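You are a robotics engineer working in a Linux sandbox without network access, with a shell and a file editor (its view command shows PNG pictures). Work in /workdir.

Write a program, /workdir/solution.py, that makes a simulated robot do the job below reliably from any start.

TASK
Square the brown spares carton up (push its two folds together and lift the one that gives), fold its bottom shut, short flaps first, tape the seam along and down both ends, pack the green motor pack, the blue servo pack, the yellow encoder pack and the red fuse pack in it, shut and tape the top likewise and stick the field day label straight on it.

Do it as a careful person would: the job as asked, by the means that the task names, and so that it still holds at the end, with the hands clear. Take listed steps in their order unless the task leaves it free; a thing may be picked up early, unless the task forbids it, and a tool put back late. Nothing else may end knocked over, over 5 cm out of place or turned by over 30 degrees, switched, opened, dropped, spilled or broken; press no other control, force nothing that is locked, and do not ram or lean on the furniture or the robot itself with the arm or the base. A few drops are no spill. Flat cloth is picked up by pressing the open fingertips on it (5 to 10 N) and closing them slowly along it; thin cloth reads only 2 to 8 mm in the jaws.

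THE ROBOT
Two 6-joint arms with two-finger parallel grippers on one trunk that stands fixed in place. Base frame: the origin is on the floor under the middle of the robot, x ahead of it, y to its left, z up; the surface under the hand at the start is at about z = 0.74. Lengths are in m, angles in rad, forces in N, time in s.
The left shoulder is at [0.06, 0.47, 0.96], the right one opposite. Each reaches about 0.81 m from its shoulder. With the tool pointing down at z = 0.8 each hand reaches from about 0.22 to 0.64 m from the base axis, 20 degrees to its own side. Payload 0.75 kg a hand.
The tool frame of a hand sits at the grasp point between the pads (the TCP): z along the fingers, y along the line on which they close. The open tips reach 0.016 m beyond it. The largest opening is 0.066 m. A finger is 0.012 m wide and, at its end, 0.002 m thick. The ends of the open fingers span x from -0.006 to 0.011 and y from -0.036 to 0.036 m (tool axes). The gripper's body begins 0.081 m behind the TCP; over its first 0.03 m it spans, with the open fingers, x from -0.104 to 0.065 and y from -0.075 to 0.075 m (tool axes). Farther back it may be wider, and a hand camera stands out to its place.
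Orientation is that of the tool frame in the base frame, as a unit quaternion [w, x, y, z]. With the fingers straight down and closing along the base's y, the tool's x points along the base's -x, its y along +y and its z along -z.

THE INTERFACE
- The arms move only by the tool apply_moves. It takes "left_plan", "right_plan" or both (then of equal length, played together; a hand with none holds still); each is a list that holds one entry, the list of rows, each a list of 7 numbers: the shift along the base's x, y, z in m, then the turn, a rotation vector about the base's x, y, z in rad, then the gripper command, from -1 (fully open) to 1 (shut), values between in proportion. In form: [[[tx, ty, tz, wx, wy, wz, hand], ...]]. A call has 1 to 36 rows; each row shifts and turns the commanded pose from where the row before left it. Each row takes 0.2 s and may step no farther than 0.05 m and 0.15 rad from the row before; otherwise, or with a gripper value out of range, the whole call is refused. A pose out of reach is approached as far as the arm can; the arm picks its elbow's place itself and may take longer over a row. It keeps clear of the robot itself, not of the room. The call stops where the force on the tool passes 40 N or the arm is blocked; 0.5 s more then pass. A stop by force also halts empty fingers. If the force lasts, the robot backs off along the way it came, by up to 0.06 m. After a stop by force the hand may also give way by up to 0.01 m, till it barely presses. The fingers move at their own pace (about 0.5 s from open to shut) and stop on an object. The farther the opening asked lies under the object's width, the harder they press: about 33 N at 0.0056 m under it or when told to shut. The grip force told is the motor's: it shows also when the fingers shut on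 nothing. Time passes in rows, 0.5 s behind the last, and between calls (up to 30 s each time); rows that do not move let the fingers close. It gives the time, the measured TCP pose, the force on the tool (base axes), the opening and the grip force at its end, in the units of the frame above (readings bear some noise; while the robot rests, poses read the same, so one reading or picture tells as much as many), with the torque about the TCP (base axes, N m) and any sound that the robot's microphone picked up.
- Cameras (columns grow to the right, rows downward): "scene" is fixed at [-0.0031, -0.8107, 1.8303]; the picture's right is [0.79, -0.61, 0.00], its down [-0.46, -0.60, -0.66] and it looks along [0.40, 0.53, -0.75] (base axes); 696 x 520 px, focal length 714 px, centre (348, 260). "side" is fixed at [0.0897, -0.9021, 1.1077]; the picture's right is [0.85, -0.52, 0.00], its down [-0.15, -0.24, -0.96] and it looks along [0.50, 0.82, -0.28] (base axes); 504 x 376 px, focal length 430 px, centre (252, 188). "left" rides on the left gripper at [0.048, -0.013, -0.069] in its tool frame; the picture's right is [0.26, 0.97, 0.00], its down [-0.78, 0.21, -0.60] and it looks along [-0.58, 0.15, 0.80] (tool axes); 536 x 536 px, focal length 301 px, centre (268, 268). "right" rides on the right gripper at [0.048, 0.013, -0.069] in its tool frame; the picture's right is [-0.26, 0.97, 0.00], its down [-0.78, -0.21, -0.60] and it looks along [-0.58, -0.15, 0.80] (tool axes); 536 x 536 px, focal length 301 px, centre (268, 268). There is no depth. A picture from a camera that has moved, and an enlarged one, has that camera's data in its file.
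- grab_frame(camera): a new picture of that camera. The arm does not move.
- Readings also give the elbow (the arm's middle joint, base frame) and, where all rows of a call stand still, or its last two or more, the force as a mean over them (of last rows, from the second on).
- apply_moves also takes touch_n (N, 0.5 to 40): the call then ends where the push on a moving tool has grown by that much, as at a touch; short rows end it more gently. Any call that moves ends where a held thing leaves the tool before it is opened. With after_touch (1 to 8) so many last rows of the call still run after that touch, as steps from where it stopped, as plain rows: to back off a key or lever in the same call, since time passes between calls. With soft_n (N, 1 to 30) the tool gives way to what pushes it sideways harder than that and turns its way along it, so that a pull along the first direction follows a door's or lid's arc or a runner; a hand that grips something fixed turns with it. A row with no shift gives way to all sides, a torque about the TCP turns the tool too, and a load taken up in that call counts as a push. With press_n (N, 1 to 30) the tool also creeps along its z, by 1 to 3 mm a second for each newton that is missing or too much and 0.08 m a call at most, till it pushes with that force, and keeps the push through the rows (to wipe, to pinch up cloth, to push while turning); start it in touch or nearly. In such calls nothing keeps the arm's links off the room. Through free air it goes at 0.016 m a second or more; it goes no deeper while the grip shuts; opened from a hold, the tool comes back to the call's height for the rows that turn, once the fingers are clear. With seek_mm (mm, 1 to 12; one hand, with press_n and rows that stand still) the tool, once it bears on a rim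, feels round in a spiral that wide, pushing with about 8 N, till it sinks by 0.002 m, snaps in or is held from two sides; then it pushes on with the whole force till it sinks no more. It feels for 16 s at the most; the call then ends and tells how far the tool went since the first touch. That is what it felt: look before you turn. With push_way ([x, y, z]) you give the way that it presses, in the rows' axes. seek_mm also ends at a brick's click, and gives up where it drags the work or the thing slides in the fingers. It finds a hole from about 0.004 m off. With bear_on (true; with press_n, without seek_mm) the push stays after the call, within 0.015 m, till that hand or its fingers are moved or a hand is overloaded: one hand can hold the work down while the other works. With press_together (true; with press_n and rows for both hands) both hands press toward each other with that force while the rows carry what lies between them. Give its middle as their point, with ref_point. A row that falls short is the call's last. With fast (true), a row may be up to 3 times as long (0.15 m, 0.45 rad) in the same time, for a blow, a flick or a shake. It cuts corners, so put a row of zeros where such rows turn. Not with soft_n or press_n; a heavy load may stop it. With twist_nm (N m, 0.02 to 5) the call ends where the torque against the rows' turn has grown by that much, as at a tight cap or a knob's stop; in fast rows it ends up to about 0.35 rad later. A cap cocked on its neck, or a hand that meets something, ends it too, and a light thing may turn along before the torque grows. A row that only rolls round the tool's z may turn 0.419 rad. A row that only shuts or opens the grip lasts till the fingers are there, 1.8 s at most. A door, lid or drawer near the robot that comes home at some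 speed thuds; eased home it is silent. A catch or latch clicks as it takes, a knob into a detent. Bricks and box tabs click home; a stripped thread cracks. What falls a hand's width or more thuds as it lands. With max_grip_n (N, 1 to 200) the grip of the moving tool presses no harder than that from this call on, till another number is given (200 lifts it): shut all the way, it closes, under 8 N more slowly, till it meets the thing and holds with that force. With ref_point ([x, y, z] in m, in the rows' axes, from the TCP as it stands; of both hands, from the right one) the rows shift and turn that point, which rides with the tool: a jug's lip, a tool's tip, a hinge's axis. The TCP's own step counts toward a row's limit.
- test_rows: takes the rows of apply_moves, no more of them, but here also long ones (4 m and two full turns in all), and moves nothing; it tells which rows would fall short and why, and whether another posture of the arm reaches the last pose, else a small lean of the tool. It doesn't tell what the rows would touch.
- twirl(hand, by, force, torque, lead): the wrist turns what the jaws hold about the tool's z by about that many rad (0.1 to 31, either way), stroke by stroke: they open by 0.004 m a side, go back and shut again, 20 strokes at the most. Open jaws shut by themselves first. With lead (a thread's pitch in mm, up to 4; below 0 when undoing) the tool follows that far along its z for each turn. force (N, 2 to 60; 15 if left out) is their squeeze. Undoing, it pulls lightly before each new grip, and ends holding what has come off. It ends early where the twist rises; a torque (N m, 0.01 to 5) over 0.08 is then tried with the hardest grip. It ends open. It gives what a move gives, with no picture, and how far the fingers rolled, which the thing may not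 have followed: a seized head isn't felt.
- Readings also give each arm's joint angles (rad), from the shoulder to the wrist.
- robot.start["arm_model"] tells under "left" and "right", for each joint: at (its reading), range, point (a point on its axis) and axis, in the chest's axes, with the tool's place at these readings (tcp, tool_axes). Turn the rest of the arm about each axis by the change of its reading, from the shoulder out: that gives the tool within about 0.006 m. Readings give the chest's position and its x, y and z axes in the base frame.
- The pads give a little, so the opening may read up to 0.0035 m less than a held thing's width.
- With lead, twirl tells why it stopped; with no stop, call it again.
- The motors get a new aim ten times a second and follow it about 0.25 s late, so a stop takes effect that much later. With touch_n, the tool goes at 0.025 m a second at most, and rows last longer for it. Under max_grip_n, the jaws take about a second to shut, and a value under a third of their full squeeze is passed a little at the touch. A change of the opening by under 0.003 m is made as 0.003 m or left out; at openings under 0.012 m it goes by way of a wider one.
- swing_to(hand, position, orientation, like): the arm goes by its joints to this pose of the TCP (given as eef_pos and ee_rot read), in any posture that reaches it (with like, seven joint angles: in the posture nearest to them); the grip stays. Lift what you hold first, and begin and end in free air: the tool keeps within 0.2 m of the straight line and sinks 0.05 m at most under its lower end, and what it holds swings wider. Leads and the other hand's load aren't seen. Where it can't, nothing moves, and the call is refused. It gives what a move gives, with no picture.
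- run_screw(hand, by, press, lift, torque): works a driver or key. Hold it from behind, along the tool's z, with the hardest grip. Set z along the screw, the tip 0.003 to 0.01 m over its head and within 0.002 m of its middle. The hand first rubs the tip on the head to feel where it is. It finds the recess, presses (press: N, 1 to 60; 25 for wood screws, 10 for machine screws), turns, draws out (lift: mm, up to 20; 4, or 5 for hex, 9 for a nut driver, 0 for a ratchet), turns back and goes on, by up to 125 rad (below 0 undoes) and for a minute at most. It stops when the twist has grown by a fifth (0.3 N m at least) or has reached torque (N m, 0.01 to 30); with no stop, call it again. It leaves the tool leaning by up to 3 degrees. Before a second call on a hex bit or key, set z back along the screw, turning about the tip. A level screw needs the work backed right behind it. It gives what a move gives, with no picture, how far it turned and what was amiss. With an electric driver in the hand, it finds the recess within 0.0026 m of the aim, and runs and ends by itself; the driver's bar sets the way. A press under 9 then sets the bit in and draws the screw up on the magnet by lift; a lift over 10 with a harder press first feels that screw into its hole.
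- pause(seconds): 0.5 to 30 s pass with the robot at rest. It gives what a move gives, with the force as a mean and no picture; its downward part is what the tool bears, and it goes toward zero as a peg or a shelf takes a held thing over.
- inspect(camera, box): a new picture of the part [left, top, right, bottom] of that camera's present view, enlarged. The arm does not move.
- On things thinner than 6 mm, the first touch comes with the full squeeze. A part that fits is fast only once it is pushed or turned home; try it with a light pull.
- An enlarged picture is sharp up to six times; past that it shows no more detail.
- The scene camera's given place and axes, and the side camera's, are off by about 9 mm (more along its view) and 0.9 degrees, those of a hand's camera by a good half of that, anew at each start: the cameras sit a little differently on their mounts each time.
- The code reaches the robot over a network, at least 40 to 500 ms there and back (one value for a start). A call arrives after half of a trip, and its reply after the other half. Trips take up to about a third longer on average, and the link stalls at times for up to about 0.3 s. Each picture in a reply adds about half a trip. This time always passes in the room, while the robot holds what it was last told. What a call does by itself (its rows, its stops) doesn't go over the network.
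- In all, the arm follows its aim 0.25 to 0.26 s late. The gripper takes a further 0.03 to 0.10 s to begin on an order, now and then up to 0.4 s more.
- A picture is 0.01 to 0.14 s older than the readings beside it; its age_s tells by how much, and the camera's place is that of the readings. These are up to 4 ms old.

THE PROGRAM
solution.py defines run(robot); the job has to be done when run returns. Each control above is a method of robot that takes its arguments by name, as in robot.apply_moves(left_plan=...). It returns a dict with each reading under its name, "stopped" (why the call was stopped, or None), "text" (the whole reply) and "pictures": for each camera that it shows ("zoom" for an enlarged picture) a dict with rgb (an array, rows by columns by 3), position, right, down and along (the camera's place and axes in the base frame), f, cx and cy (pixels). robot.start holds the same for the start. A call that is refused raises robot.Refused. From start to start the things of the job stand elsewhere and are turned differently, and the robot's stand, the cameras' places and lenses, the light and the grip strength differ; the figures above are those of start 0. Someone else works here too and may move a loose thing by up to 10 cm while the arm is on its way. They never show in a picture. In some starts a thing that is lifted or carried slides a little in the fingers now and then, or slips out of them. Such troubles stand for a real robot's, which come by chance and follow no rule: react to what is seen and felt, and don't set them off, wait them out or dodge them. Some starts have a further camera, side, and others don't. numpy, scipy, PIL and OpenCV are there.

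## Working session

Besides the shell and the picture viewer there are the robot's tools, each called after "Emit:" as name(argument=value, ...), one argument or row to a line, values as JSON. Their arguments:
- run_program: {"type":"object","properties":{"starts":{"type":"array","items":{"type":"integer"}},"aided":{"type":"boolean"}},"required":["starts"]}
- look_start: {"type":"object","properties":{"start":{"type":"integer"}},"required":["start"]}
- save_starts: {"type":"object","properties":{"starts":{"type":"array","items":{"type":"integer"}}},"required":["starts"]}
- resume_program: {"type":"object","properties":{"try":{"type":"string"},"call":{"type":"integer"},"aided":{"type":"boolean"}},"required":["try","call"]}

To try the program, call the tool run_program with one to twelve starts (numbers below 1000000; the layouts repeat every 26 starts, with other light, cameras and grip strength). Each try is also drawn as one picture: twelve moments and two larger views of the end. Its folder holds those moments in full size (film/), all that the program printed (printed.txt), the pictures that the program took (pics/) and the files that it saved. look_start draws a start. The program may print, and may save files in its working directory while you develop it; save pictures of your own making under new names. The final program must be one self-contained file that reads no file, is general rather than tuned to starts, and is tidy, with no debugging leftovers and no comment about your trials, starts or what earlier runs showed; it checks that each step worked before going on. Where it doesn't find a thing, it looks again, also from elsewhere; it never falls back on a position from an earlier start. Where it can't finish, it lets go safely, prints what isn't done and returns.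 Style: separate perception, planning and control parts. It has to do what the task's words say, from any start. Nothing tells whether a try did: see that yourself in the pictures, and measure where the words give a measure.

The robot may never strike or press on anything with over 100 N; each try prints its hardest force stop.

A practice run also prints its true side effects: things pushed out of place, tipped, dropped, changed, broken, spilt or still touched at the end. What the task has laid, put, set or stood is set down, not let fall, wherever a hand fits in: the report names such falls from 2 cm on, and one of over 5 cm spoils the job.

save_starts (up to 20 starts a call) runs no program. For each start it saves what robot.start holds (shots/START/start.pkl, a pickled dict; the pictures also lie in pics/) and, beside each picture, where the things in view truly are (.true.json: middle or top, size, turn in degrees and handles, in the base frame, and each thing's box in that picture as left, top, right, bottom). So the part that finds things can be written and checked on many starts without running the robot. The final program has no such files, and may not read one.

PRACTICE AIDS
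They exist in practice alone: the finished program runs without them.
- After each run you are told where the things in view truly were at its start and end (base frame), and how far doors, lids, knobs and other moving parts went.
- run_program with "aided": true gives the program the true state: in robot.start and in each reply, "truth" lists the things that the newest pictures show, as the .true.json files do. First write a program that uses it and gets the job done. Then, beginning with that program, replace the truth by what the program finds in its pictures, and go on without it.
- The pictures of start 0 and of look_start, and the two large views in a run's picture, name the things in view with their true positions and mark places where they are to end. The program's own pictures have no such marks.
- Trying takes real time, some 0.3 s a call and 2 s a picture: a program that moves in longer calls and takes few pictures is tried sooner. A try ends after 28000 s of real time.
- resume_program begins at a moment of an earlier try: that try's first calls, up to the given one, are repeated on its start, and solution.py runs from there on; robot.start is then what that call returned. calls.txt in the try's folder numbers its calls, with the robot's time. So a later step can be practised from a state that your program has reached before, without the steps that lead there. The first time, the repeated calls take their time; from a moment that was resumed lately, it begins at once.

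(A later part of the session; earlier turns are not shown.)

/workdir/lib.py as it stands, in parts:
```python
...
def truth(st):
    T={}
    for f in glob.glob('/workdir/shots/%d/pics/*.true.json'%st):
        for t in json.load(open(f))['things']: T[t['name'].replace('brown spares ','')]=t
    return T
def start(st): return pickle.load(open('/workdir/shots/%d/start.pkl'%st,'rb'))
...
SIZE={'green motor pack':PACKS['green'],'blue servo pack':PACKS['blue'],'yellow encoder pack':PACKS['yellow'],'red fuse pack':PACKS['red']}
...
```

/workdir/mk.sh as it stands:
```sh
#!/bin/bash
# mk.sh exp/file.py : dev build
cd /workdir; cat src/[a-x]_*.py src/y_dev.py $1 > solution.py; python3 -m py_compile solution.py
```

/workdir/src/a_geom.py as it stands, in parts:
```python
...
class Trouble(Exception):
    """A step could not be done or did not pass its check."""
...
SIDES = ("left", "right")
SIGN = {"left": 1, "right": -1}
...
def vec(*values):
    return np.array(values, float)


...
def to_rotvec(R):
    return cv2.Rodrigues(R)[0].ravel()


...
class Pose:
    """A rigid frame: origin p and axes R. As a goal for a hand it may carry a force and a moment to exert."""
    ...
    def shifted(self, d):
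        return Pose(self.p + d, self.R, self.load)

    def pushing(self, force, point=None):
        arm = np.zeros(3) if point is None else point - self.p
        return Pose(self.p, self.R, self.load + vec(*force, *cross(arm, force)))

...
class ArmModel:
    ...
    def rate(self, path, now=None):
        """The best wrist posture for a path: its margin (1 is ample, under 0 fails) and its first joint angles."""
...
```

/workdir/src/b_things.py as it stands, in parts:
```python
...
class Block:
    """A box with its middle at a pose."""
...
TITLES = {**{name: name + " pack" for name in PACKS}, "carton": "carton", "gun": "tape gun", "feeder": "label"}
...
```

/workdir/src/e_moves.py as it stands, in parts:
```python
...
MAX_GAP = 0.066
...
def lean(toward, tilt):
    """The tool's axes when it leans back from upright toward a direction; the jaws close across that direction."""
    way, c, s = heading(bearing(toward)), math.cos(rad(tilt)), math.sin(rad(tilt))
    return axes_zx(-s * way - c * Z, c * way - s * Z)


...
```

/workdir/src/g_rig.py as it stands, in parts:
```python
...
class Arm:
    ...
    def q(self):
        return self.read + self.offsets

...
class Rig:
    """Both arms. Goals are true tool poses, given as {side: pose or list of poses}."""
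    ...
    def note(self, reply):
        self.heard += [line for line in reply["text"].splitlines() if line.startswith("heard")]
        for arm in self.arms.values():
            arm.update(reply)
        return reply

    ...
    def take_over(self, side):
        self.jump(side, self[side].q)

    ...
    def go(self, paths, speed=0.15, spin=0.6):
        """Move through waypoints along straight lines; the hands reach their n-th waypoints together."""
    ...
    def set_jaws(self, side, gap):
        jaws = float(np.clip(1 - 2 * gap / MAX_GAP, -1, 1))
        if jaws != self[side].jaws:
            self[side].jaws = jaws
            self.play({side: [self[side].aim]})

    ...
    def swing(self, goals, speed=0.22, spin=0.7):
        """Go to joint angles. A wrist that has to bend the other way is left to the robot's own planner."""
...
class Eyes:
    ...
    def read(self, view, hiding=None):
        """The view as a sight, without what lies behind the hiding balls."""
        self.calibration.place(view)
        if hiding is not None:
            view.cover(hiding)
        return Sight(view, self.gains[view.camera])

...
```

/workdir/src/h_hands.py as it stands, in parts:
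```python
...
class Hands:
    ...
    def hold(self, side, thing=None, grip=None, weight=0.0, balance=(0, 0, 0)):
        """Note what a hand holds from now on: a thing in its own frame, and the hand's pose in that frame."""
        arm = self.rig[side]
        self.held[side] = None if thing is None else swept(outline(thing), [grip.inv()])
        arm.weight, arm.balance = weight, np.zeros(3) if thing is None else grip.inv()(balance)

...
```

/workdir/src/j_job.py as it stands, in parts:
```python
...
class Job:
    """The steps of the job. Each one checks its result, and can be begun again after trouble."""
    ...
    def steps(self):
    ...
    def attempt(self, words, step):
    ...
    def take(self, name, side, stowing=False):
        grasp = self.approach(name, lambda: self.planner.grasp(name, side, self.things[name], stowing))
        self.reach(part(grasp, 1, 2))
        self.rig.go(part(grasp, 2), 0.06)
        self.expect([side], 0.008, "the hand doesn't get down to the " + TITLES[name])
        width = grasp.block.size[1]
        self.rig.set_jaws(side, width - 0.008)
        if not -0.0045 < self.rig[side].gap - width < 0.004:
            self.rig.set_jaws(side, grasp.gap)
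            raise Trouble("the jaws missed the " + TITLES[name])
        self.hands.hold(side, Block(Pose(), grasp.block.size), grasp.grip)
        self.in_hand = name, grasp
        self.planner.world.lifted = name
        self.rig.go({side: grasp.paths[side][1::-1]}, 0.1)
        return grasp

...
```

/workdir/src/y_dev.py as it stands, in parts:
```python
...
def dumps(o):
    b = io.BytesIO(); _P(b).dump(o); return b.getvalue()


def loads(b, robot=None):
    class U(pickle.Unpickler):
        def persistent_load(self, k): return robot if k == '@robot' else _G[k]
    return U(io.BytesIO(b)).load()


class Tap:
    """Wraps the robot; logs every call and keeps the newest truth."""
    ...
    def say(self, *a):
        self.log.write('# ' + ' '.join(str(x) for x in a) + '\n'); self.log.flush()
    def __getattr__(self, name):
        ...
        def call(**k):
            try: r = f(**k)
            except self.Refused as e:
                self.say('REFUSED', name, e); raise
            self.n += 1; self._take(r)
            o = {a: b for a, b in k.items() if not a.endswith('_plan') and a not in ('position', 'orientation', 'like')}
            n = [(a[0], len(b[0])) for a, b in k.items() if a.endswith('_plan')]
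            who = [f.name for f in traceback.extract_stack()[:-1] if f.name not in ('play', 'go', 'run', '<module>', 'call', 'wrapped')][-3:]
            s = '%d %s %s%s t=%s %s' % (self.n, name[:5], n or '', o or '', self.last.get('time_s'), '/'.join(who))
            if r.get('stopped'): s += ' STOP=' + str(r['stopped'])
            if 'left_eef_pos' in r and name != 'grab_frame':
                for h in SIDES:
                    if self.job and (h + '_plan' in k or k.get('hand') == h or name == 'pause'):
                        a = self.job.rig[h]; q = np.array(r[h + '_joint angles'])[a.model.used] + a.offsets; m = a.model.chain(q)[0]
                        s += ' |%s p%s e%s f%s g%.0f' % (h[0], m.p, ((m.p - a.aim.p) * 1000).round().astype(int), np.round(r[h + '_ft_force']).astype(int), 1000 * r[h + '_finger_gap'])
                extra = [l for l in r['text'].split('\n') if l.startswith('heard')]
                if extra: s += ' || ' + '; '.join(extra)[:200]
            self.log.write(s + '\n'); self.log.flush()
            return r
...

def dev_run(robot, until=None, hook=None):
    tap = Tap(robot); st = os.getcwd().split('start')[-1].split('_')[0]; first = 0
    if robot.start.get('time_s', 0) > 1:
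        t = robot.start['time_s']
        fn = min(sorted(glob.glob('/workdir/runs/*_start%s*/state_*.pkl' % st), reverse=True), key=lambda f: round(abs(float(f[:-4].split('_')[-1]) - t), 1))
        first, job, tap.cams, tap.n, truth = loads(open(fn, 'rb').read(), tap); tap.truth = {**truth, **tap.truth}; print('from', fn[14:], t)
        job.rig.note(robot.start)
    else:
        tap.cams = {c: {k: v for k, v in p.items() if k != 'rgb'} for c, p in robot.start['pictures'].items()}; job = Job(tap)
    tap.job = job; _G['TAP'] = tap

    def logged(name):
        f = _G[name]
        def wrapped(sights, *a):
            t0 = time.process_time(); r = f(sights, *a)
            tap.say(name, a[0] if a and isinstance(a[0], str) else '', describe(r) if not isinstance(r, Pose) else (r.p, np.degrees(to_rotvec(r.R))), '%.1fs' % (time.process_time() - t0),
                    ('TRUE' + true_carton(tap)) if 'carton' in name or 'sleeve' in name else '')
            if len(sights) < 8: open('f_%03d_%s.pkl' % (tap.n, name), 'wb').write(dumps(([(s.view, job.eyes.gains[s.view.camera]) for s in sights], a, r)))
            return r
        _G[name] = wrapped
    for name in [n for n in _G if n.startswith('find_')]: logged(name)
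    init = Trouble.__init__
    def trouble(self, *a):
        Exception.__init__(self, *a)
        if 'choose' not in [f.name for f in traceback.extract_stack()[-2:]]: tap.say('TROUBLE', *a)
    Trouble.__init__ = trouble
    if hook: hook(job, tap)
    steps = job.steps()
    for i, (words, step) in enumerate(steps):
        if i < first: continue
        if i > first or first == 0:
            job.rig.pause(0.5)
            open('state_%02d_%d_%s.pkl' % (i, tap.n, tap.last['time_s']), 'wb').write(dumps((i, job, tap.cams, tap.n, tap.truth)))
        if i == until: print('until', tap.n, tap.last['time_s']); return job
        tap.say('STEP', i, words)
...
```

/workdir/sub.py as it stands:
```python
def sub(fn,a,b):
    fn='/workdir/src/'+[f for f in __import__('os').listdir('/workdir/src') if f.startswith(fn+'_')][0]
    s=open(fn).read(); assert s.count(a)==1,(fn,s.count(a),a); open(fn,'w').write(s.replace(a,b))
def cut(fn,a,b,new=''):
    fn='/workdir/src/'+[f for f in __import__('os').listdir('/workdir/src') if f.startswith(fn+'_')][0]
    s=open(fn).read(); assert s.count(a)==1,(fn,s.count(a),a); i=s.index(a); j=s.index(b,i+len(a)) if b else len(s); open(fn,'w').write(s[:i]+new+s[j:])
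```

Emit:
run_program(
  starts=[0,8,13],
  aided=true,
)

```text
start 0: the program ran to its end; ended at 135 s after 97 calls; force stops 0; side effects: none; picture: runs/057_start0/film.png
truly, at the start (base frame, m): green motor pack middle [0.368, -0.038, 0.76], turned -35.0 degrees; brown spares carton inside top [0.482, -0.208, 0.818], turned -84.0 degrees; blue servo pack middle [0.516, -0.033, 0.757], turned 90.0 degrees; yellow encoder pack middle [0.45, 0.188, 0.759], turned 167.0 degrees; red fuse pack middle [0.363, 0.071, 0.752], turned -14.0 degrees; field day label middle [0.581, 0.077, 0.815], turned -91.0 degrees; brown spares carton back bottom flap middle [0.455, -0.362, 0.751], turned to 0.0 degrees (shut 90.0, open 0.0); brown spares carton right bottom flap middle [0.463, -0.397, 0.744], turned to -0.0 degrees (shut 90.0, open 0.0); brown spares carton back wall middle [0.543, -0.352, 0.751], turned to 178.0 degrees (shut 90.0, open 0.0); brown spares carton right wall middle [0.547, -0.387, 0.744], turned to 2.0 degrees (shut 90.0, open 0.0); brown spares carton front bottom flap middle [0.438, -0.213, 0.742], turned to 0.0 degrees (shut 90.0, open 0.0); brown spares carton left bottom flap middle [0.438, -0.178, 0.748], turned to 0.0 degrees (shut 90.0, open 0.0); label feeder middle [0.617, 0.076, 0.777], turned -91.0 degrees; brown spares carton back top flap middle [0.631, -0.342, 0.751], turned to 0.0 degrees (shut 90.0, open 0.0); brown spares carton right top flap middle [0.631, -0.378, 0.744], turned to -0.0 degrees (shut 90.0, open 0.0); brown spares carton left wall middle [0.522, -0.168, 0.748], turned to 2.0 degrees (shut 90.0, open 0.0)
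truly, at the end (base frame, m): brown spares carton middle [0.526, -0.203, 0.742], turned -84.0 degrees; green motor pack middle [0.368, -0.038, 0.76], turned -35.0 degrees; brown spares carton inside top [0.482, -0.208, 0.818], turned -84.0 degrees; blue servo pack middle [0.516, -0.036, 0.757], turned 91.0 degrees; yellow encoder pack middle [0.45, 0.188, 0.759], turned 167.0 degrees; red fuse pack middle [0.44, 0.304, 0.752], turned 145.0 degrees; field day label middle [0.581, 0.077, 0.815], turned -91.0 degrees; label feeder middle [0.617, 0.076, 0.777], turned -91.0 degrees; brown spares carton left wall middle [0.522, -0.168, 0.748], turned to 2.0 degrees (shut 90.0, open 0.0); brown spares carton left bottom flap middle [0.438, -0.178, 0.748], turned to 0.0 degrees (shut 90.0, open 0.0); brown spares carton left top flap middle [0.607, -0.159, 0.748], turned to 0.0 degrees (shut 90.0, open 0.0); brown spares carton front bottom flap middle [0.438, -0.213, 0.742], turned to 0.0 degrees (shut 90.0, open 0.0); brown spares carton front top flap middle [0.614, -0.193, 0.742], turned to 0.0 degrees (shut 90.0, open 0.0); parcel tape roll middle [0.58, 0.28, 0.764], turned 90.0 degrees; brown spares carton back bottom flap middle [0.455, -0.362, 0.751], turned to 0.0 degrees (shut 90.0, open 0.0); brown spares carton right bottom flap middle [0.463, -0.397, 0.744], turned to -0.0 degrees (shut 90.0, open 0.0)
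truly, parts that move: brown spares carton back bottom flap turns from 90 (shut) to 0 (open) degrees: 0 at the start, 0 to 0 on the way, 0 at the end; brown spares carton right bottom flap turns from 90 (shut) to 0 (open) degrees: -0 at the start, -0 to -0 on the way, -0 at the end; brown spares carton back wall turns from 90 (shut) to 0 (open) degrees: 178 at the start, 178 to 178 on the way, 178 at the end; brown spares carton right wall turns from 90 (shut) to 0 (open) degrees: 2 at the start, 2 to 2 on the way, 2 at the end; brown spares carton front bottom flap turns from 90 (shut) to 0 (open) degrees: 0 at the start, 0 to 0 on the way, 0 at the end; brown spares carton left bottom flap turns from 90 (shut) to 0 (open) degrees: 0 at the start, 0 to 0 on the way, 0 at the end; brown spares carton back top flap turns from 90 (shut) to 0 (open) degrees: 0 at the start, 0 to 0 on the way, 0 at the end; brown spares carton right top flap turns from 90 (shut) to 0 (open) degrees: -0 at the start, -0 to -0 on the way, -0 at the end
Trouble in making room: the jaws missed the blue pack.
Trouble in making room: the jaws missed the blue pack.
Trouble in making room: the jaws missed the blue pack.
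FAILED at 1 97

start 8: the program ran to its end; ended at 401 s after 206 calls; force stops 2, the hardest at 42 N; side effects: none; picture: runs/057_start8/film.png
truly, at the start (base frame, m): brown spares carton middle [0.383, -0.287, 0.742], turned -7.0 degrees; green motor pack middle [0.329, 0.038, 0.76], turned -167.0 degrees; brown spares carton inside top [0.377, -0.331, 0.818], turned -7.0 degrees; blue servo pack middle [0.58, -0.101, 0.757], turned 53.0 degrees; yellow encoder pack middle [0.421, -0.121, 0.759], turned 109.0 degrees; red fuse pack middle [0.402, 0.117, 0.752], turned 161.0 degrees; field day label middle [0.501, 0.013, 0.815], turned -90.0 degrees; brown spares carton left bottom flap middle [0.337, -0.367, 0.748], turned to 0.0 degrees (shut 90.0, open 0.0); brown spares carton front bottom flap middle [0.371, -0.375, 0.742], turned to 0.0 degrees (shut 90.0, open 0.0); brown spares carton left wall middle [0.348, -0.282, 0.748], turned to 2.0 degrees (shut 90.0, open 0.0); brown spares carton back bottom flap middle [0.52, -0.394, 0.751], turned to 0.0 degrees (shut 90.0, open 0.0); brown spares carton back wall middle [0.532, -0.306, 0.751], turned to 178.0 degrees (shut 90.0, open 0.0); brown spares carton left top flap middle [0.359, -0.198, 0.748], turned to 0.0 degrees (shut 90.0, open 0.0); brown spares carton right bottom flap middle [0.555, -0.395, 0.744], turned to -0.0 degrees (shut 90.0, open 0.0); brown spares carton front top flap middle [0.394, -0.199, 0.742], turned to 0.0 degrees (shut 90.0, open 0.0); red tape gun middle [0.433, -0.629, 0.769], turned 15.0 degrees
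truly, at the end (base frame, m): green motor pack middle [0.416, 0.344, 0.76], turned -19.0 degrees; brown spares carton inside top [0.344, -0.267, 0.818], turned -15.0 degrees; blue servo pack middle [0.558, 0.383, 0.757], turned 171.0 degrees; yellow encoder pack middle [0.296, 0.32, 0.759], turned 103.0 degrees; red fuse pack middle [0.398, 0.243, 0.752], turned -38.0 degrees; field day label middle [0.501, 0.013, 0.815], turned -90.0 degrees; brown spares carton left wall middle [0.322, -0.215, 0.748], turned to 2.0 degrees (shut 90.0, open 0.0); brown spares carton front bottom flap middle [0.332, -0.31, 0.742], turned to 0.1 degrees (shut 90.0, open 0.0); brown spares carton back wall middle [0.5, -0.264, 0.751], turned to 178.0 degrees (shut 90.0, open 0.0); brown spares carton left bottom flap middle [0.299, -0.296, 0.748], turned to 0.0 degrees (shut 90.0, open 0.0); brown spares carton front top flap middle [0.379, -0.138, 0.742], turned to -0.0 degrees (shut 90.0, open 0.0); brown spares carton left top flap middle [0.344, -0.133, 0.748], turned to 0.4 degrees (shut 90.0, open 0.0); brown spares carton back bottom flap middle [0.476, -0.35, 0.751], turned to 0.2 degrees (shut 90.0, open 0.0); brown spares carton back top flap middle [0.524, -0.178, 0.751], turned to 0.0 degrees (shut 90.0, open 0.0); brown spares carton right bottom flap middle [0.511, -0.355, 0.744], turned to 0.2 degrees (shut 90.0, open 0.0); brown spares carton right top flap middle [0.556, -0.191, 0.744], turned to 0.1 degrees (shut 90.0, open 0.0)
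truly, parts that move: brown spares carton left bottom flap turns from 90 (shut) to 0 (open) degrees: 0 at the start, 0 to 0 on the way, 0 at the end; brown spares carton front bottom flap turns from 90 (shut) to 0 (open) degrees: 0 at the start, 0 to 0.1 on the way, 0.1 at the end; brown spares carton left wall turns from 90 (shut) to 0 (open) degrees: 2 at the start, 2 to 2 on the way, 2 at the end; brown spares carton back bottom flap turns from 90 (shut) to 0 (open) degrees: 0 at the start, 0 to 0.8 on the way, 0.2 at the end; brown spares carton back wall turns from 90 (shut) to 0 (open) degrees: 178 at the start, 178 to 178 on the way, 178 at the end; brown spares carton left top flap turns from 90 (shut) to 0 (open) degrees: 0 at the start, 0 to 0.7 on the way, 0.4 at the end; brown spares carton right bottom flap turns from 90 (shut) to 0 (open) degrees: -0 at the start, -0.3 to 0.2 on the way, 0.2 at the end; brown spares carton front top flap turns from 90 (shut) to 0 (open) degrees: 0 at the start, -0.2 to 0.1 on the way, -0 at the end
Trouble in making room: the jaws missed the yellow pack.
Trouble in making room: stopped in row 6 (right hand): the force on the tool passed its limit at 42 N (the readings are from after the stop); the commanded pose is now the measured one.
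Trouble in making room: stopped in row 3 (left hand): the force on the tool passed its limit at 40 N (the readings are from after the stop); the commanded pose is now the measured one.
FAILED at 1 206

start 13: the program ran to its end; ended at 285 s after 202 calls; force stops 0; side effects: none; picture: runs/057_start13/film.png
truly, at the start (base frame, m): green motor pack middle [0.353, 0.005, 0.76], turned -99.0 degrees; brown spares carton inside top [0.488, -0.206, 0.818], turned -145.0 degrees; blue servo pack middle [0.343, -0.109, 0.757], turned -13.0 degrees; yellow encoder pack middle [0.369, 0.156, 0.759], turned -156.0 degrees; red fuse pack middle [0.465, 0.024, 0.752], turned 93.0 degrees; field day label middle [0.59, -0.005, 0.815], turned -73.0 degrees; brown spares carton back wall middle [0.39, -0.328, 0.751], turned to 178.0 degrees (shut 90.0, open 0.0); brown spares carton right wall middle [0.361, -0.348, 0.744], turned to 2.0 degrees (shut 90.0, open 0.0); brown spares carton back bottom flap middle [0.34, -0.254, 0.751], turned to 0.0 degrees (shut 90.0, open 0.0); brown spares carton right bottom flap middle [0.313, -0.277, 0.744], turned to -0.0 degrees (shut 90.0, open 0.0); brown spares carton back top flap middle [0.441, -0.401, 0.751], turned to 0.0 degrees (shut 90.0, open 0.0); brown spares carton right top flap middle [0.41, -0.417, 0.744], turned to -0.0 degrees (shut 90.0, open 0.0); brown spares carton front bottom flap middle [0.463, -0.169, 0.742], turned to 0.0 degrees (shut 90.0, open 0.0); brown spares carton left wall middle [0.543, -0.223, 0.748], turned to 2.0 degrees (shut 90.0, open 0.0); brown spares carton front top flap middle [0.564, -0.316, 0.742], turned to 0.0 degrees (shut 90.0, open 0.0); brown spares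 carton left bottom flap middle [0.494, -0.153, 0.748], turned to 0.0 degrees (shut 90.0, open 0.0)
truly, at the end (base frame, m): green motor pack middle [0.376, 0.361, 0.76], turned -19.0 degrees; brown spares carton inside top [0.459, -0.097, 0.818], turned -146.0 degrees; blue servo pack middle [0.482, 0.171, 0.757], turned -69.0 degrees; yellow encoder pack middle [0.397, 0.244, 0.759], turned -35.0 degrees; red fuse pack middle [0.555, 0.323, 0.752], turned 162.0 degrees; field day label middle [0.59, -0.005, 0.815], turned -73.0 degrees; brown spares carton right wall middle [0.331, -0.238, 0.744], turned to 2.0 degrees (shut 90.0, open 0.0); brown spares carton back wall middle [0.36, -0.218, 0.751], turned to 178.0 degrees (shut 90.0, open 0.0); parcel tape roll middle [0.58, 0.18, 0.764], turned 90.0 degrees; brown spares carton right top flap middle [0.379, -0.308, 0.744], turned to -0.0 degrees (shut 90.0, open 0.0); brown spares carton back top flap middle [0.411, -0.292, 0.751], turned to 0.0 degrees (shut 90.0, open 0.0); brown spares carton right bottom flap middle [0.284, -0.168, 0.744], turned to 0.0 degrees (shut 90.0, open 0.0); brown spares carton back bottom flap middle [0.31, -0.145, 0.751], turned to 0.0 degrees (shut 90.0, open 0.0); brown spares carton left bottom flap middle [0.465, -0.044, 0.748], turned to 0.0 degrees (shut 90.0, open 0.0); label feeder middle [0.625, 0.006, 0.777], turned -73.0 degrees; brown spares carton front top flap middle [0.534, -0.207, 0.742], turned to 0.2 degrees (shut 90.0, open 0.0)
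truly, parts that move: brown spares carton back wall turns from 90 (shut) to 0 (open) degrees: 178 at the start, 178 to 178 on the way, 178 at the end; brown spares carton right wall turns from 90 (shut) to 0 (open) degrees: 2 at the start, 2 to 2 on the way, 2 at the end; brown spares carton back bottom flap turns from 90 (shut) to 0 (open) degrees: 0 at the start, 0 to 0 on the way, 0 at the end; brown spares carton right bottom flap turns from 90 (shut) to 0 (open) degrees: -0 at the start, -0 to -0 on the way, 0 at the end; brown spares carton back top flap turns from 90 (shut) to 0 (open) degrees: 0 at the start, 0 to 0 on the way, 0 at the end; brown spares carton right top flap turns from 90 (shut) to 0 (open) degrees: -0 at the start, -0 to -0 on the way, -0 at the end; brown spares carton front bottom flap turns from 90 (shut) to 0 (open) degrees: 0 at the start, 0 to 0.2 on the way, 0.2 at the end; brown spares carton left wall turns from 90 (shut) to 0 (open) degrees: 2 at the start, 2 to 2 on the way, 2 at the end
Trouble in making room: stopped in row 3 (left hand): the held thing left the tool; the commanded pose is now the measured one.
Trouble in making room: the jaws missed the yellow pack.
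Trouble in making room: the jaws missed the yellow pack.
FAILED at 1 202
```

```bash
cd /workdir; cat > lg.sh <<'E'
#!/bin/bash
# lg.sh run_start first last : compact log between call numbers
awk -v a=${2:-0} -v b=${3:-99999} '/^[0-9]/{n=$1} n>=a && n<=b' /workdir/runs/$1/log.txt | grep -v "grab_" | grep -v "${4:-travel/swing}" | sed -E "s/ apply \[[^]]*\]//; s/ +/ /g; s/\[ /[/g; s/ \]/]/g; s/0\.([0-9])/.\1/g; s/ t=([0-9]+)\.[0-9]/ \1s/; s/the commanded pose is now the measured one//; s/\(the readings are from after the stop\)//" | cut -c1-${W:-200}
E
chmod +x lg.sh; ./lg.sh 057_start0 47 75; ./lg.sh 057_start13 0 999 | grep -B4 -A1 "TROUBLE" | grep -v "no room"| head -40
```

```text
48 swing {'hand': 'left'} 53s calibrate/take_over/jump |l p[.451 .576 1.059] e[1 -4 -1] f[1 -1 2] g66
49 swing {'hand': 'right'} 54s calibrate/take_over/jump |r p[.361 -.338 1.079] e[1 2 0] f[0 0 1] g66
# find_pack green block(.371 -.039 -35.6) h.040 .7s 
# find_pack blue block(.518 -.034 -9.3) h.034 .5s 
# find_pack yellow block(.453 .184 -13.9) h.038 .5s 
# find_pack red block(.367 .068 -14.7) h.024 .7s 
# find_flat_carton sleeve(.527 -.203 -83.6) 2 .4s TRUE in [.482, -.208, .818] y-84.0 tNone bb=0 bt=0 bw=178 fb=0 lb=0 lw=2 rb=0 rt=0 rw=2
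# find_gun (.550 -.584 1.4) .3s 
# find_feeder (.583 .074 -1.1) .5s 
50 pause {'seconds': .5} 6s _run_code/dev_run/pause |l p[.451 .576 1.057] e[-1 0 -4] f[1 0 1] g66 |r p[.361 -.338 1.079] e[0 0 -2] f[0 0 1] g66
# STEP 1 making room
# find_pack red block(.365 .068 -13.9) h.024 .1s 
54 73s park/take/reach |l p[.374 .068 .796] e[-1 -1 3] f[1 -2 2] g66
55 73s take/reach/settle |l p[.375 .07 .792] e[0 1 -1] f[-4 4 1] g66
56 74s make_room/park/take |l p[.367 .069 .764] e[0 0 0] f[1 0 1] g66
57 75s park/take/set_jaws |l p[.366 .069 .763] e[0 0 -1] f[3 -3 6] g41
58 77s make_room/park/take |l p[.391 .07 .847] e[-1 0 -4] f[0 0 -3] g40
60 87s put/lower/reach |l p[.43 .305 .792] e[0 1 -1] f[-4 2 1] g40
61 88s park/put/lower |l p[.439 .302 .765] e[0 1 1] f[-4 3 6] g40
62 89s park/put/lower |l p[.44 .302 .765] e[2 1 1] f[0 0 -2] g40
63 9s put/lower/set_jaws |l p[.44 .302 .765] e[2 1 1] f[0 1 -2] g47
64 91s park/put/lower |l p[.416 .312 .85] e[1 1 0] f[3 -1 -1] g47
# find_pack red block(.443 .300 -34.3) h.024 .1s 
67 95s begin/travel/set_jaws |l p[.482 .005 .852] e[-3 -2 2] f[-2 1 1] g66
# find_pack blue block(.516 -.037 91.0) h.034 .2s 
70 97s park/take/reach |l p[.501 -.016 .798] e[-1 -1 2] f[-5 4 2] g66
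71 98s take/reach/settle |l p[.502 -.015 .796] e[0 -1 0] f[-5 4 1] g66
72 99s make_room/park/take |l p[.511 -.029 .772] e[0 1 0] f[-6 6 1] g66
73 10s park/take/set_jaws |l p[.512 -.031 .775] e[1 0 3] f[-5 5 4] g50
74 101s park/take/set_jaws |l p[.513 -.031 .775] e[2 -1 3] f[-2 2 2] g66
# TROUBLE the jaws missed the blue pack
75 105s attempt/recover/withdraw |l p[.505 -.018 1.032] e[-1 0 2] f[-5 5 -2] g66
91 127s make_room/park/take |l p[.357 -0. .781] e[-1 -2 1] f[-2 5 2] g66
92 129s park/take/set_jaws |l p[.357 -.001 .781] e[0 -2 0] f[-2 4 3] g42
93 131s make_room/park/take |l p[.36 .015 .863] e[0 2 -6] f[0 -1 -4] g42
95 137s put/lower/reach STOP=stopped in row 3 (left hand): the held thing left the tool;  |l p[.375 .363 .811] e[-1 2 1] f[1 0 2] g34
# TROUBLE stopped in row 3 (left hand): the held thing left the tool; 
96 141s attempt/recover/withdraw |l p[.375 .362 1.039] e[3 -1 4] f[0 0 -2] g34
--
186 261s take/reach/settle |l p[.407 .245 .808] e[0 -1 0] f[0 0 1] g66
187 262s make_room/park/take |l p[.404 .243 .778] e[-1 0 0] f[1 -1 2] g66
188 263s park/take/set_jaws |l p[.404 .242 .778] e[0 0 0] f[3 0 7] g53
189 264s park/take/set_jaws |l p[.403 .243 .777] e[-2 0 -2] f[0 -1 1] g66
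# TROUBLE the jaws missed the yellow pack
190 268s attempt/recover/withdraw |l p[.409 .246 1.038] e[4 1 4] f[2 -1 -2] g66
--
197 276s take/reach/settle |l p[.406 .247 .806] e[0 1 -2] f[4 -2 -2] g66
198 277s make_room/park/take |l p[.403 .244 .779] e[-1 2 1] f[1 0 1] g66
199 278s park/take/set_jaws |l p[.402 .244 .777] e[-1 2 -1] f[-2 2 4] g54
200 279s park/take/set_jaws |l p[.401 .245 .776] e[-3 2 -2] f[-2 0 1] g66
# TROUBLE the jaws missed the yellow pack
201 283s attempt/recover/withdraw |l p[.408 .247 1.039] e[5 0 4] f[0 0 -2] g66
```

```bash
cd /workdir; python3 - <<'E'
exec(open('lib.py').read())
for n in SIZE: print(n,{tuple(truth(st)[n]['size']) for st in range(26) if n in truth(st)})
E
for s in 8 13; do ./lg.sh 057_start$s 50 999 | grep -E "take/set_jaws|find_pack" | sed -E 's/ [.0-9]+s *$//; s/.*set_jaws.* g/   g/; s/# find_pack //; s/block//' | tr '\n' ';' ; echo; done; ./lg.sh 057_start8 150 999 | grep -v "no room" | head -50
```

```text
green motor pack {(0.096, 0.042, 0.04)}
blue servo pack {(0.062, 0.046, 0.034)}
yellow encoder pack {(0.054, 0.048, 0.038)}
red fuse pack {(0.066, 0.038, 0.024)}
red (.406 .115 -19.8) h.024;   g38;red (.404 .239 -38.6) h.024;green (.332 .036 13.1) h.040;   g42;green (.423 .339 -19.8) h.040;yellow (.422 -.125 13.9) h.038;   g48;   g66;yellow (.422 -.125 -71.3) h.038;   g47;yellow (.300 .315 -79.3) h.038;blue (.582 -.104 53.0) h.034;   g45;blue (.361 .021 57.9) h.034;blue (.360 .020 57.9) h.034;   g45;blue (.566 .377 -9.9) h.034;
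yellow (.375 .152 23.8) h.038;   g47;yellow (.403 .244 55.2) h.038;red (.471 .021 -86.8) h.024;   g37;red (.560 .320 -17.7) h.024;green (.358 .002 81.2) h.040;   g42;green None;green None;green None;green None;green (.369 .365 -18.2) h.040;green (.368 .365 -18.7) h.040;   g42;green (.381 .358 -19.3) h.040;blue (.347 -.112 -13.9) h.034;   g48;blue (.489 .170 -68.6) h.034;yellow (.405 .243 55.4) h.038;   g53;   g66;yellow (.404 .242 53.6) h.038;   g54;   g66;
150 285s park/put/lower |l p[.561 .378 .779] e[0 -1 5] f[-10 2 12] g45
151 286s park/put/lower |l p[.564 .377 .78] e[4 -3 6] f[0 0 -1] g45
152 287s put/lower/set_jaws |l p[.564 .376 .78] e[4 -4 6] f[1 0 -1] g55
153 289s park/put/lower |l p[.548 .382 .862] e[0 0 -1] f[0 0 -2] g55
# find_pack blue block(.566 .377 -9.9) h.034 .1s 
156 294s begin/travel/set_jaws |r p[.459 -.298 .857] e[1 1 2] f[-4 -1 1] g30
159 296s dev_run/attempt/make_room |r p[.457 -.299 .778] e[-1 0 1] f[0 0 1] g30
160 298s dev_run/attempt/make_room STOP=stopped in row 6 (right hand): the force on the tool passed its limit at 42 N ;  |r p[.454 -.3 .771] e[33 -40 6] f[-4 -2 7] g30
# TROUBLE stopped in row 6 (right hand): the force on the tool passed its limit at 42 N ; 
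161 302s attempt/recover/withdraw |l p[.545 .383 1.024] e[-2 -1 -11] f[-4 0 -2] g55
162 306s attempt/recover/withdraw |r p[.457 -.299 1.039] e[5 1 4] f[1 1 -2] g30
166 319s dev_run/attempt/make_room |r p[.462 -.298 .784] e[3 1 6] f[1 0 1] g30
167 322s dev_run/attempt/make_room |r p[.421 -.262 .771] e[0 -2 6] f[6 -3 16] g31
168 325s dev_run/attempt/make_room |r p[.426 -.257 .861] e[5 2 6] f[0 0 -3] g30
170 329s begin/travel/set_jaws |l p[.302 -.031 .923] e[-5 -1 -10] f[1 -3 1] g66
173 333s begin/travel/set_jaws |r p[.272 -.347 1.015] e[4 2 7] f[1 1 0] g66
# find_sleeve sleeve(.344 -.249 -8.3) 2 .1s TRUE in [.339, -.291, .818] y-7.0 tNone bb=0 bt=0 bw=178 fb=0 ft=0 lb=0 lt=0 lw=2
176 345s begin/travel/set_jaws |l p[.265 -.131 .85] e[-4 -1 -6] f[-1 7 0] g30
178 349s begin/travel/set_jaws |r p[.574 -.385 .863] e[6 2 8] f[-5 0 0] g30
182 352s dev_run/attempt/make_room |l p[.266 -.132 .771] e[-3 -2 -6] f[0 -1 1] g30 |r p[.572 -.385 .785] e[5 2 8] f[0 0 1] g30
183 354s dev_run/attempt/make_room |l p[.266 -.129 .764] e[-75 -51 -1] f[-2 4 25] g30 |r p[.567 -.387 .77] e[67 53 5] f[-5 -1 28] g30
184 355s dev_run/attempt/make_room |l p[.266 -.13 .764] e[-75 -51 -91] f[-2 5 24] g30 |r p[.568 -.384 .77] e[68 55 -85] f[-12 -2 21] g30
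186 358s begin/travel/set_jaws |l p[.256 -.135 .764] e[-51 -104 -169] f[-1 -2 23] g65
189 363s begin/travel/set_jaws |r p[.327 -.296 .896] e[60 53 -112] f[3 1 -2] g66
# find_sleeve sleeve(.349 -.246 -8.9) 2 .1s TRUE in [.342, -.288, .819] y-8.0 tNone bb=0 bt=0 bw=178 fb=0 ft=0 lb=0 lt=0 lw=2 rb=0
192 374s begin/travel/set_jaws |l p[.27 -.132 .764] e[-5 -5 -91] f[-4 14 28] g30
194 378s begin/travel/set_jaws |r p[.63 -.294 .77] e[60 92 -85] f[-18 1 25] g32
199 383s begin/travel/set_jaws |l p[.293 -.015 .79] e[-16 14 -142] f[2 -6 -2] g66
202 388s begin/travel/set_jaws |r p[.331 -.295 .896] e[60 52 -113] f[3 1 0] g66
# find_sleeve sleeve(.355 -.228 -15.5) 2 .1s TRUE in [.344, -.267, .818] y-15.0 tNone bb=0 bw=178 fb=0 ft=0 lb=0 lt=0 lw=2 rb=0
# TROUBLE stopped in row 3 (left hand): the force on the tool passed its limit at 40 N ; 
205 395s attempt/recover/withdraw |l p[.287 -.065 1.048] e[-1 -3 14] f[-3 6 -3] g66
206 40s attempt/recover/withdraw |r p[.393 -.245 .92] e[63 51 -115] f[0 0 -2] g66
```

```bash
cd /workdir; sed -i 's|s/0\\.(\[0-9\])/.\\1/g|s/([^0-9])0\\.([0-9])/\\1.\\2/g|' lg.sh; sed -n '159,160p;167p;182,184p' runs/057_start8/calls.txt | cut -c1-300; python3 - <<'E'
import json
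R=[json.loads(l) for l in open('/workdir/runs/057_start8/recs.jsonl')]
print(len(R), R[183].keys())
for k in (182,183): print({a:(str(b)[:700]) for a,b in R[k].items()})
E
```

```text
159 296.9 s apply_moves
160 298.9 s apply_moves
167 322.7 s apply_moves
182 352.9 s apply_moves
183 354.7 s apply_moves
184 355.9 s apply_movesTraceback (most recent call last):
  File "<stdin>", line 2, in <module>
FileNotFoundError: [Errno 2] No such file or directory: '/workdir/runs/057_start8/recs.jsonl'
```

```bash
cd /workdir; python3 - <<'E'
from sub import *
sub('y',"""                extra = [l for l in r['text'].split('\\n') if l.startswith('heard')]
                if extra: s += ' || ' + '; '.join(extra)[:200]""","""                extra = [l for l in r['text'].split('\\n') if not l.startswith(('time_s', 'left_', 'right_', 'chest', 'truth')) and l.strip()]
                if extra: s += ' || ' + '; '.join(extra)[:400]""")
cut('y','def dev_run(','    tap.job = job','''def dev_run(robot, until=None, hook=None, state=None):
    tap = Tap(robot); first = 0
    if state:
        fn, = glob.glob('/workdir/runs/%s_start*/state_*_%s.pkl' % tuple(state.split(':'))) if '_' not in state else glob.glob('/workdir/runs/%s/state_*_%s.pkl' % tuple(state.split(':')))
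        first, job, tap.cams, tap.n, truth, last = loads(open(fn, 'rb').read(), tap); tap.truth = {**truth, **tap.truth}; tap.last = last
    else:
        tap.cams = {c: {k: v for k, v in p.items() if k != 'rgb'} for c, p in robot.start['pictures'].items()}; job = Job(tap)
''')
cut('y','    if hook: hook',None,'''    now = [first]
    def dump():
        last = {k: v for k, v in tap.last.items() if k in ('time_s',)}
        open('state_%02d_%d.pkl' % (now[0], tap.n), 'wb').write(dumps((now[0], job, tap.cams, tap.n, tap.truth, last)))
    approach = Job.approach
    def dumping(self, *a):
        if not glob.glob('state_*_%d.pkl' % tap.n): dump()
        return approach(self, *a)
    Job.approach = dumping
    if hook and hook(job, tap): return job
    for i, (words, step) in enumerate(job.steps()):
        if i < first: continue
        now[0] = i
        for f in glob.glob('state_*_%d.pkl' % tap.n): os.remove(f)
        dump()
        if i == until: print('until', tap.n, tap.last['time_s']); return job
        tap.say('STEP', i, words, tap.n)
        if not job.attempt(words, step): print('FAILED at', i, tap.n); return job
    print('done', tap.n, tap.last['time_s'])
    return job
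''')
# packs: tolerant gap check
cut('j','''        width = grasp.block.size[1]
''','''        self.hands.hold(side, Block''','''        self.rig.set_jaws(side, min(grasp.block.size[:2]) - 0.008)
        misses = np.abs(self.rig[side].gap - 0.001 - grasp.block.size[:2])
        if misses.min() > 0.006:
            self.rig.set_jaws(side, grasp.gap)
            raise Trouble("the jaws missed the " + TITLES[name])
        if misses[0] < misses[1] - 0.003:
            grasp = grasp._replace(block=Block(grasp.block.pose, grasp.block.size[[1, 0, 2]]))
''')
E
cat > exp/r.py <<'E'
def run(robot):
    tap=Tap(robot); print(robot.start['text'][:1500])
    i,job,_,_,_=loads(open(glob.glob('/workdir/runs/057_start8/state_01*')[0],'rb').read(),tap); rig=job.rig; tap.job=job; rig.note(robot.start)
    for s in SIDES: rig[s].jaws=1-2*0.03/MAX_GAP; rig.take_over(s)
    P={s:rig[s].aim for s in SIDES}
    for s in SIDES: P[s]=P[s].shifted(Z*(0.766-P[s].p[2]))
    for F in (5,10,14):
        rig.go({s:P[s].pushing(-Z*F) for s in SIDES},0.05)
    rig.go({s:P[s].pushing(-Z*14).shifted(X*0.02) for s in SIDES},0.05)
    rig.go({s:P[s].shifted(Z*0.05) for s in SIDES},0.05)
    print(open('log.txt').read())
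E
./mk.sh exp/r.py
```

```text
(no output)
```

Emit:
resume_program(
  try="057_start8",
  call=182,
  aided=true,
)

```text
start 8: the program ran to its end; ended at 363 s after 7 calls; force stops 1, the hardest at 42 N; side effects: none; picture: runs/058_start8/film.png
truly, at the start (base frame, m): brown spares carton middle [0.383, -0.287, 0.742], turned -7.0 degrees; green motor pack middle [0.329, 0.038, 0.76], turned -167.0 degrees; brown spares carton inside top [0.377, -0.331, 0.818], turned -7.0 degrees; blue servo pack middle [0.58, -0.101, 0.757], turned 53.0 degrees; yellow encoder pack middle [0.421, -0.121, 0.759], turned 109.0 degrees; red fuse pack middle [0.402, 0.117, 0.752], turned 161.0 degrees; field day label middle [0.501, 0.013, 0.815], turned -90.0 degrees; brown spares carton left bottom flap middle [0.337, -0.367, 0.748], turned to 0.0 degrees (shut 90.0, open 0.0); brown spares carton front bottom flap middle [0.371, -0.375, 0.742], turned to 0.0 degrees (shut 90.0, open 0.0); brown spares carton left wall middle [0.348, -0.282, 0.748], turned to 2.0 degrees (shut 90.0, open 0.0); brown spares carton back bottom flap middle [0.52, -0.394, 0.751], turned to 0.0 degrees (shut 90.0, open 0.0); brown spares carton back wall middle [0.532, -0.306, 0.751], turned to 178.0 degrees (shut 90.0, open 0.0); brown spares carton left top flap middle [0.359, -0.198, 0.748], turned to 0.0 degrees (shut 90.0, open 0.0); brown spares carton right bottom flap middle [0.555, -0.395, 0.744], turned to -0.0 degrees (shut 90.0, open 0.0); brown spares carton front top flap middle [0.394, -0.199, 0.742], turned to 0.0 degrees (shut 90.0, open 0.0); red tape gun middle [0.433, -0.629, 0.769], turned 15.0 degrees
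truly, at the end (base frame, m): brown spares carton middle [0.351, -0.244, 0.742], turned -8.0 degrees; green motor pack middle [0.416, 0.344, 0.76], turned -19.0 degrees; brown spares carton inside top [0.345, -0.289, 0.819], turned -8.0 degrees; blue servo pack middle [0.558, 0.383, 0.757], turned 171.0 degrees; yellow encoder pack middle [0.296, 0.32, 0.759], turned 103.0 degrees; red fuse pack middle [0.398, 0.243, 0.752], turned -38.0 degrees; field day label middle [0.501, 0.013, 0.815], turned -90.0 degrees; brown spares carton right bottom flap middle [0.522, -0.354, 0.744], turned to -0.0 degrees (shut 90.0, open 0.0); brown spares carton left top flap middle [0.328, -0.155, 0.748], turned to 0.5 degrees (shut 90.0, open 0.0); brown spares carton back bottom flap middle [0.487, -0.353, 0.751], turned to 0.4 degrees (shut 90.0, open 0.0); brown spares carton front top flap middle [0.363, -0.156, 0.742], turned to -0.2 degrees (shut 90.0, open 0.0); brown spares carton left wall middle [0.316, -0.239, 0.748], turned to 2.0 degrees (shut 90.0, open 0.0); brown spares carton back wall middle [0.499, -0.265, 0.751], turned to 178.0 degrees (shut 90.0, open 0.0); brown spares carton left bottom flap middle [0.304, -0.324, 0.748], turned to 0.0 degrees (shut 90.0, open 0.0); brown spares carton back top flap middle [0.512, -0.177, 0.751], turned to 0.0 degrees (shut 90.0, open 0.0); brown spares carton front bottom flap middle [0.338, -0.332, 0.742], turned to 0.1 degrees (shut 90.0, open 0.0)
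truly, parts that move: brown spares carton left bottom flap turns from 90 (shut) to 0 (open) degrees: 0 at the start, 0 to 0 on the way, 0 at the end; brown spares carton front bottom flap turns from 90 (shut) to 0 (open) degrees: 0 at the start, 0 to 0.1 on the way, 0.1 at the end; brown spares carton left wall turns from 90 (shut) to 0 (open) degrees: 2 at the start, 2 to 2 on the way, 2 at the end; brown spares carton back bottom flap turns from 90 (shut) to 0 (open) degrees: 0 at the start, 0 to 0.6 on the way, 0.4 at the end; brown spares carton back wall turns from 90 (shut) to 0 (open) degrees: 178 at the start, 178 to 178 on the way, 178 at the end; brown spares carton left top flap turns from 90 (shut) to 0 (open) degrees: 0 at the start, 0 to 0.7 on the way, 0.5 at the end; brown spares carton right bottom flap turns from 90 (shut) to 0 (open) degrees: -0 at the start, -0.1 to -0 on the way, -0 at the end; brown spares carton front top flap turns from 90 (shut) to 0 (open) degrees: 0 at the start, -0.2 to 0.1 on the way, -0.2 at the end
[0.3017, -0.4318, 1.143]
left joints allow a turn about the tool's z of: [3.316, -2.618]
right joints allow a turn about the tool's z of: [3.316, -2.793]
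chest position: [-0.0001, -0.0, 0.9599]
chest axes: [[1.0, 0.0, 0.0], [0.0, 1.0, 0.0], [0.0, 0.0, 1.0]]
stops so far: 1, the hardest at 42 N
1 swing {'hand': 'left'} t=354.1 _run_code/take_over/jump |l p[ 0.265 -0.129  0.764] e[-191 -706 -299] f[-1  5  2] g30 || stops so far: 1, the hardest at 42 N
2 swing {'hand': 'right'} t=355.2 _run_code/take_over/jump |r p[ 0.571 -0.385  0.782] e[ 209  -40 -299] f[-1  0  2] g30 || stops so far: 1, the hardest at 42 N
3 apply [('l', 2), ('r', 2)] t=356.5 _run_module_as_main/_run_code |l p[ 0.266 -0.131  0.765] e[ 0  1 -1] f[-3  6 12] g30 |r p[ 0.57  -0.385  0.77 ] e[-2  0  4] f[-3 -2 20] g30 || left joints allow a turn about the tool's z of: [0.175, -2.094]; right joints allow a turn about the tool's z of: [3.316, -2.793]; stops so far: 1, the hardest at 42 N
4 apply [('l', 2), ('r', 2)] t=357.8 _run_module_as_main/_run_code |l p[ 0.267 -0.13   0.765] e[ 1  1 -1] f[ 4 -9 15] g30 |r p[ 0.571 -0.386  0.77 ] e[-2 -1  4] f[ 1  0 26] g30 || left joints allow a turn about the tool's z of: [0.0, -1.92]; right joints allow a turn about the tool's z of: [3.316, -2.793]; stops so far: 1, the hardest at 42 N
5 apply [('l', 1), ('r', 1)] t=359.1 _run_module_as_main/_run_code |l p[ 0.267 -0.13   0.764] e[ 1  2 -2] f[ 2 -7 16] g30 |r p[ 0.571 -0.386  0.769] e[-2 -1  3] f[ 4  1 28] g30 || left hand out of reach, approached as far as the arm can: row 1 (row 1: the arm would meet the robot's body; short by 0.012 m and 0.017 rad); left joints allow a turn about the tool's z of: [0.0, -1.92]; right joints allow a turn about the tool's z of: [3.316, -2.793]; stops so far: 1, the hardest at 42 N
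6 apply [('l', 2), ('r', 2)] t=360.5 _run_module_as_main/_run_code |l p[ 0.267 -0.139  0.768] e[-19  -7   2] f[-4  4 18] g30 |r p[ 0.582 -0.381  0.766] e[-10   4   0] f[-18  -1  30] g31 || left joints allow a turn about the tool's z of: [1.396, -2.793]; right joints allow a turn about the tool's z of: [3.316, -2.793]; stops so far: 1, the hardest at 42 N
7 apply [('l', 6), ('r', 6)] t=362.6 _run_module_as_main/_run_code |l p[ 0.268 -0.135  0.82 ] e[ 2 -4  4] f[ 0 -2 -2] g30 |r p[ 0.57  -0.385  0.813] e[-2 -1 -3] f[ 5  0 -2] g30 || left joints allow a turn about the tool's z of: [3.316, -2.618]; right joints allow a turn about the tool's z of: [3.316, -2.793]; stops so far: 1, the hardest at 42 N
```

```bash
cd /workdir; cat > exp/p.py <<'E'
def run(robot):
    rig=Rig(robot); res=[]; shown=0
    for s in SIDES: rig.take_over(s)
    home={s:Pose((0.33,SIGN[s]*0.40,1.06),lean(vec(-1,SIGN[s]*0.4,0),10)) for s in SIDES}
    rig.swing({s:rig[s].model.rate([home[s]],rig[s].q)[1] for s in SIDES})
    s='left'; a=rig[s]
    def test(P):
        nonlocal shown
        if a.model.rate([P])[0]<0.05: return None
        pts=[a.sent,Pose((0.4,P.p[1]*0.5+0.15,0.95),P.R),Pose((max(P.p[0],0.36),P.p[1],P.p[2]),P.R),P]
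        rows=[[*map(float,q.p-p.p),*map(float,to_rotvec(q.R@p.R.T)),-1.0] for p,q in zip(pts,pts[1:])]
        t=robot.test_rows(left_plan=[rows])['text']; res.append((P.p,P.R,t))
        if 'body' in t and shown<2: print(t[:600]); shown+=1
        return 'body' not in t
    for name,Rf in (('down',lambda p:lean(a.model.shoulder-p,5)),('fwd',lambda p:lean(-X,70)),('side',lambda p:lean(Y,77))):
        for z in (0.68,0.72,0.76,0.85,1.0,1.15):
            o='%s z%.2f:'%(name,z)
            for y in (0.2,0.1,0.0,-0.1,-0.16):
                last='-'
                for x in np.arange(0.36,0.0,-0.04):
                    p=vec(x,y,z); r=test(Pose(p,Rf(p)))
                    if r is None: last+='?'; break
                    if not r:
                        p=vec(x+0.02,y,z); last='%.2f'%(x+0.02 if test(Pose(p,Rf(p))) else x+0.04); break
                    last='<%.2f'%x
                o+=' '+last
            print(o)
    pickle.dump(res,open('probe.pkl','wb'))
E
./mk.sh exp/p.py
```

```text
(no output)
```

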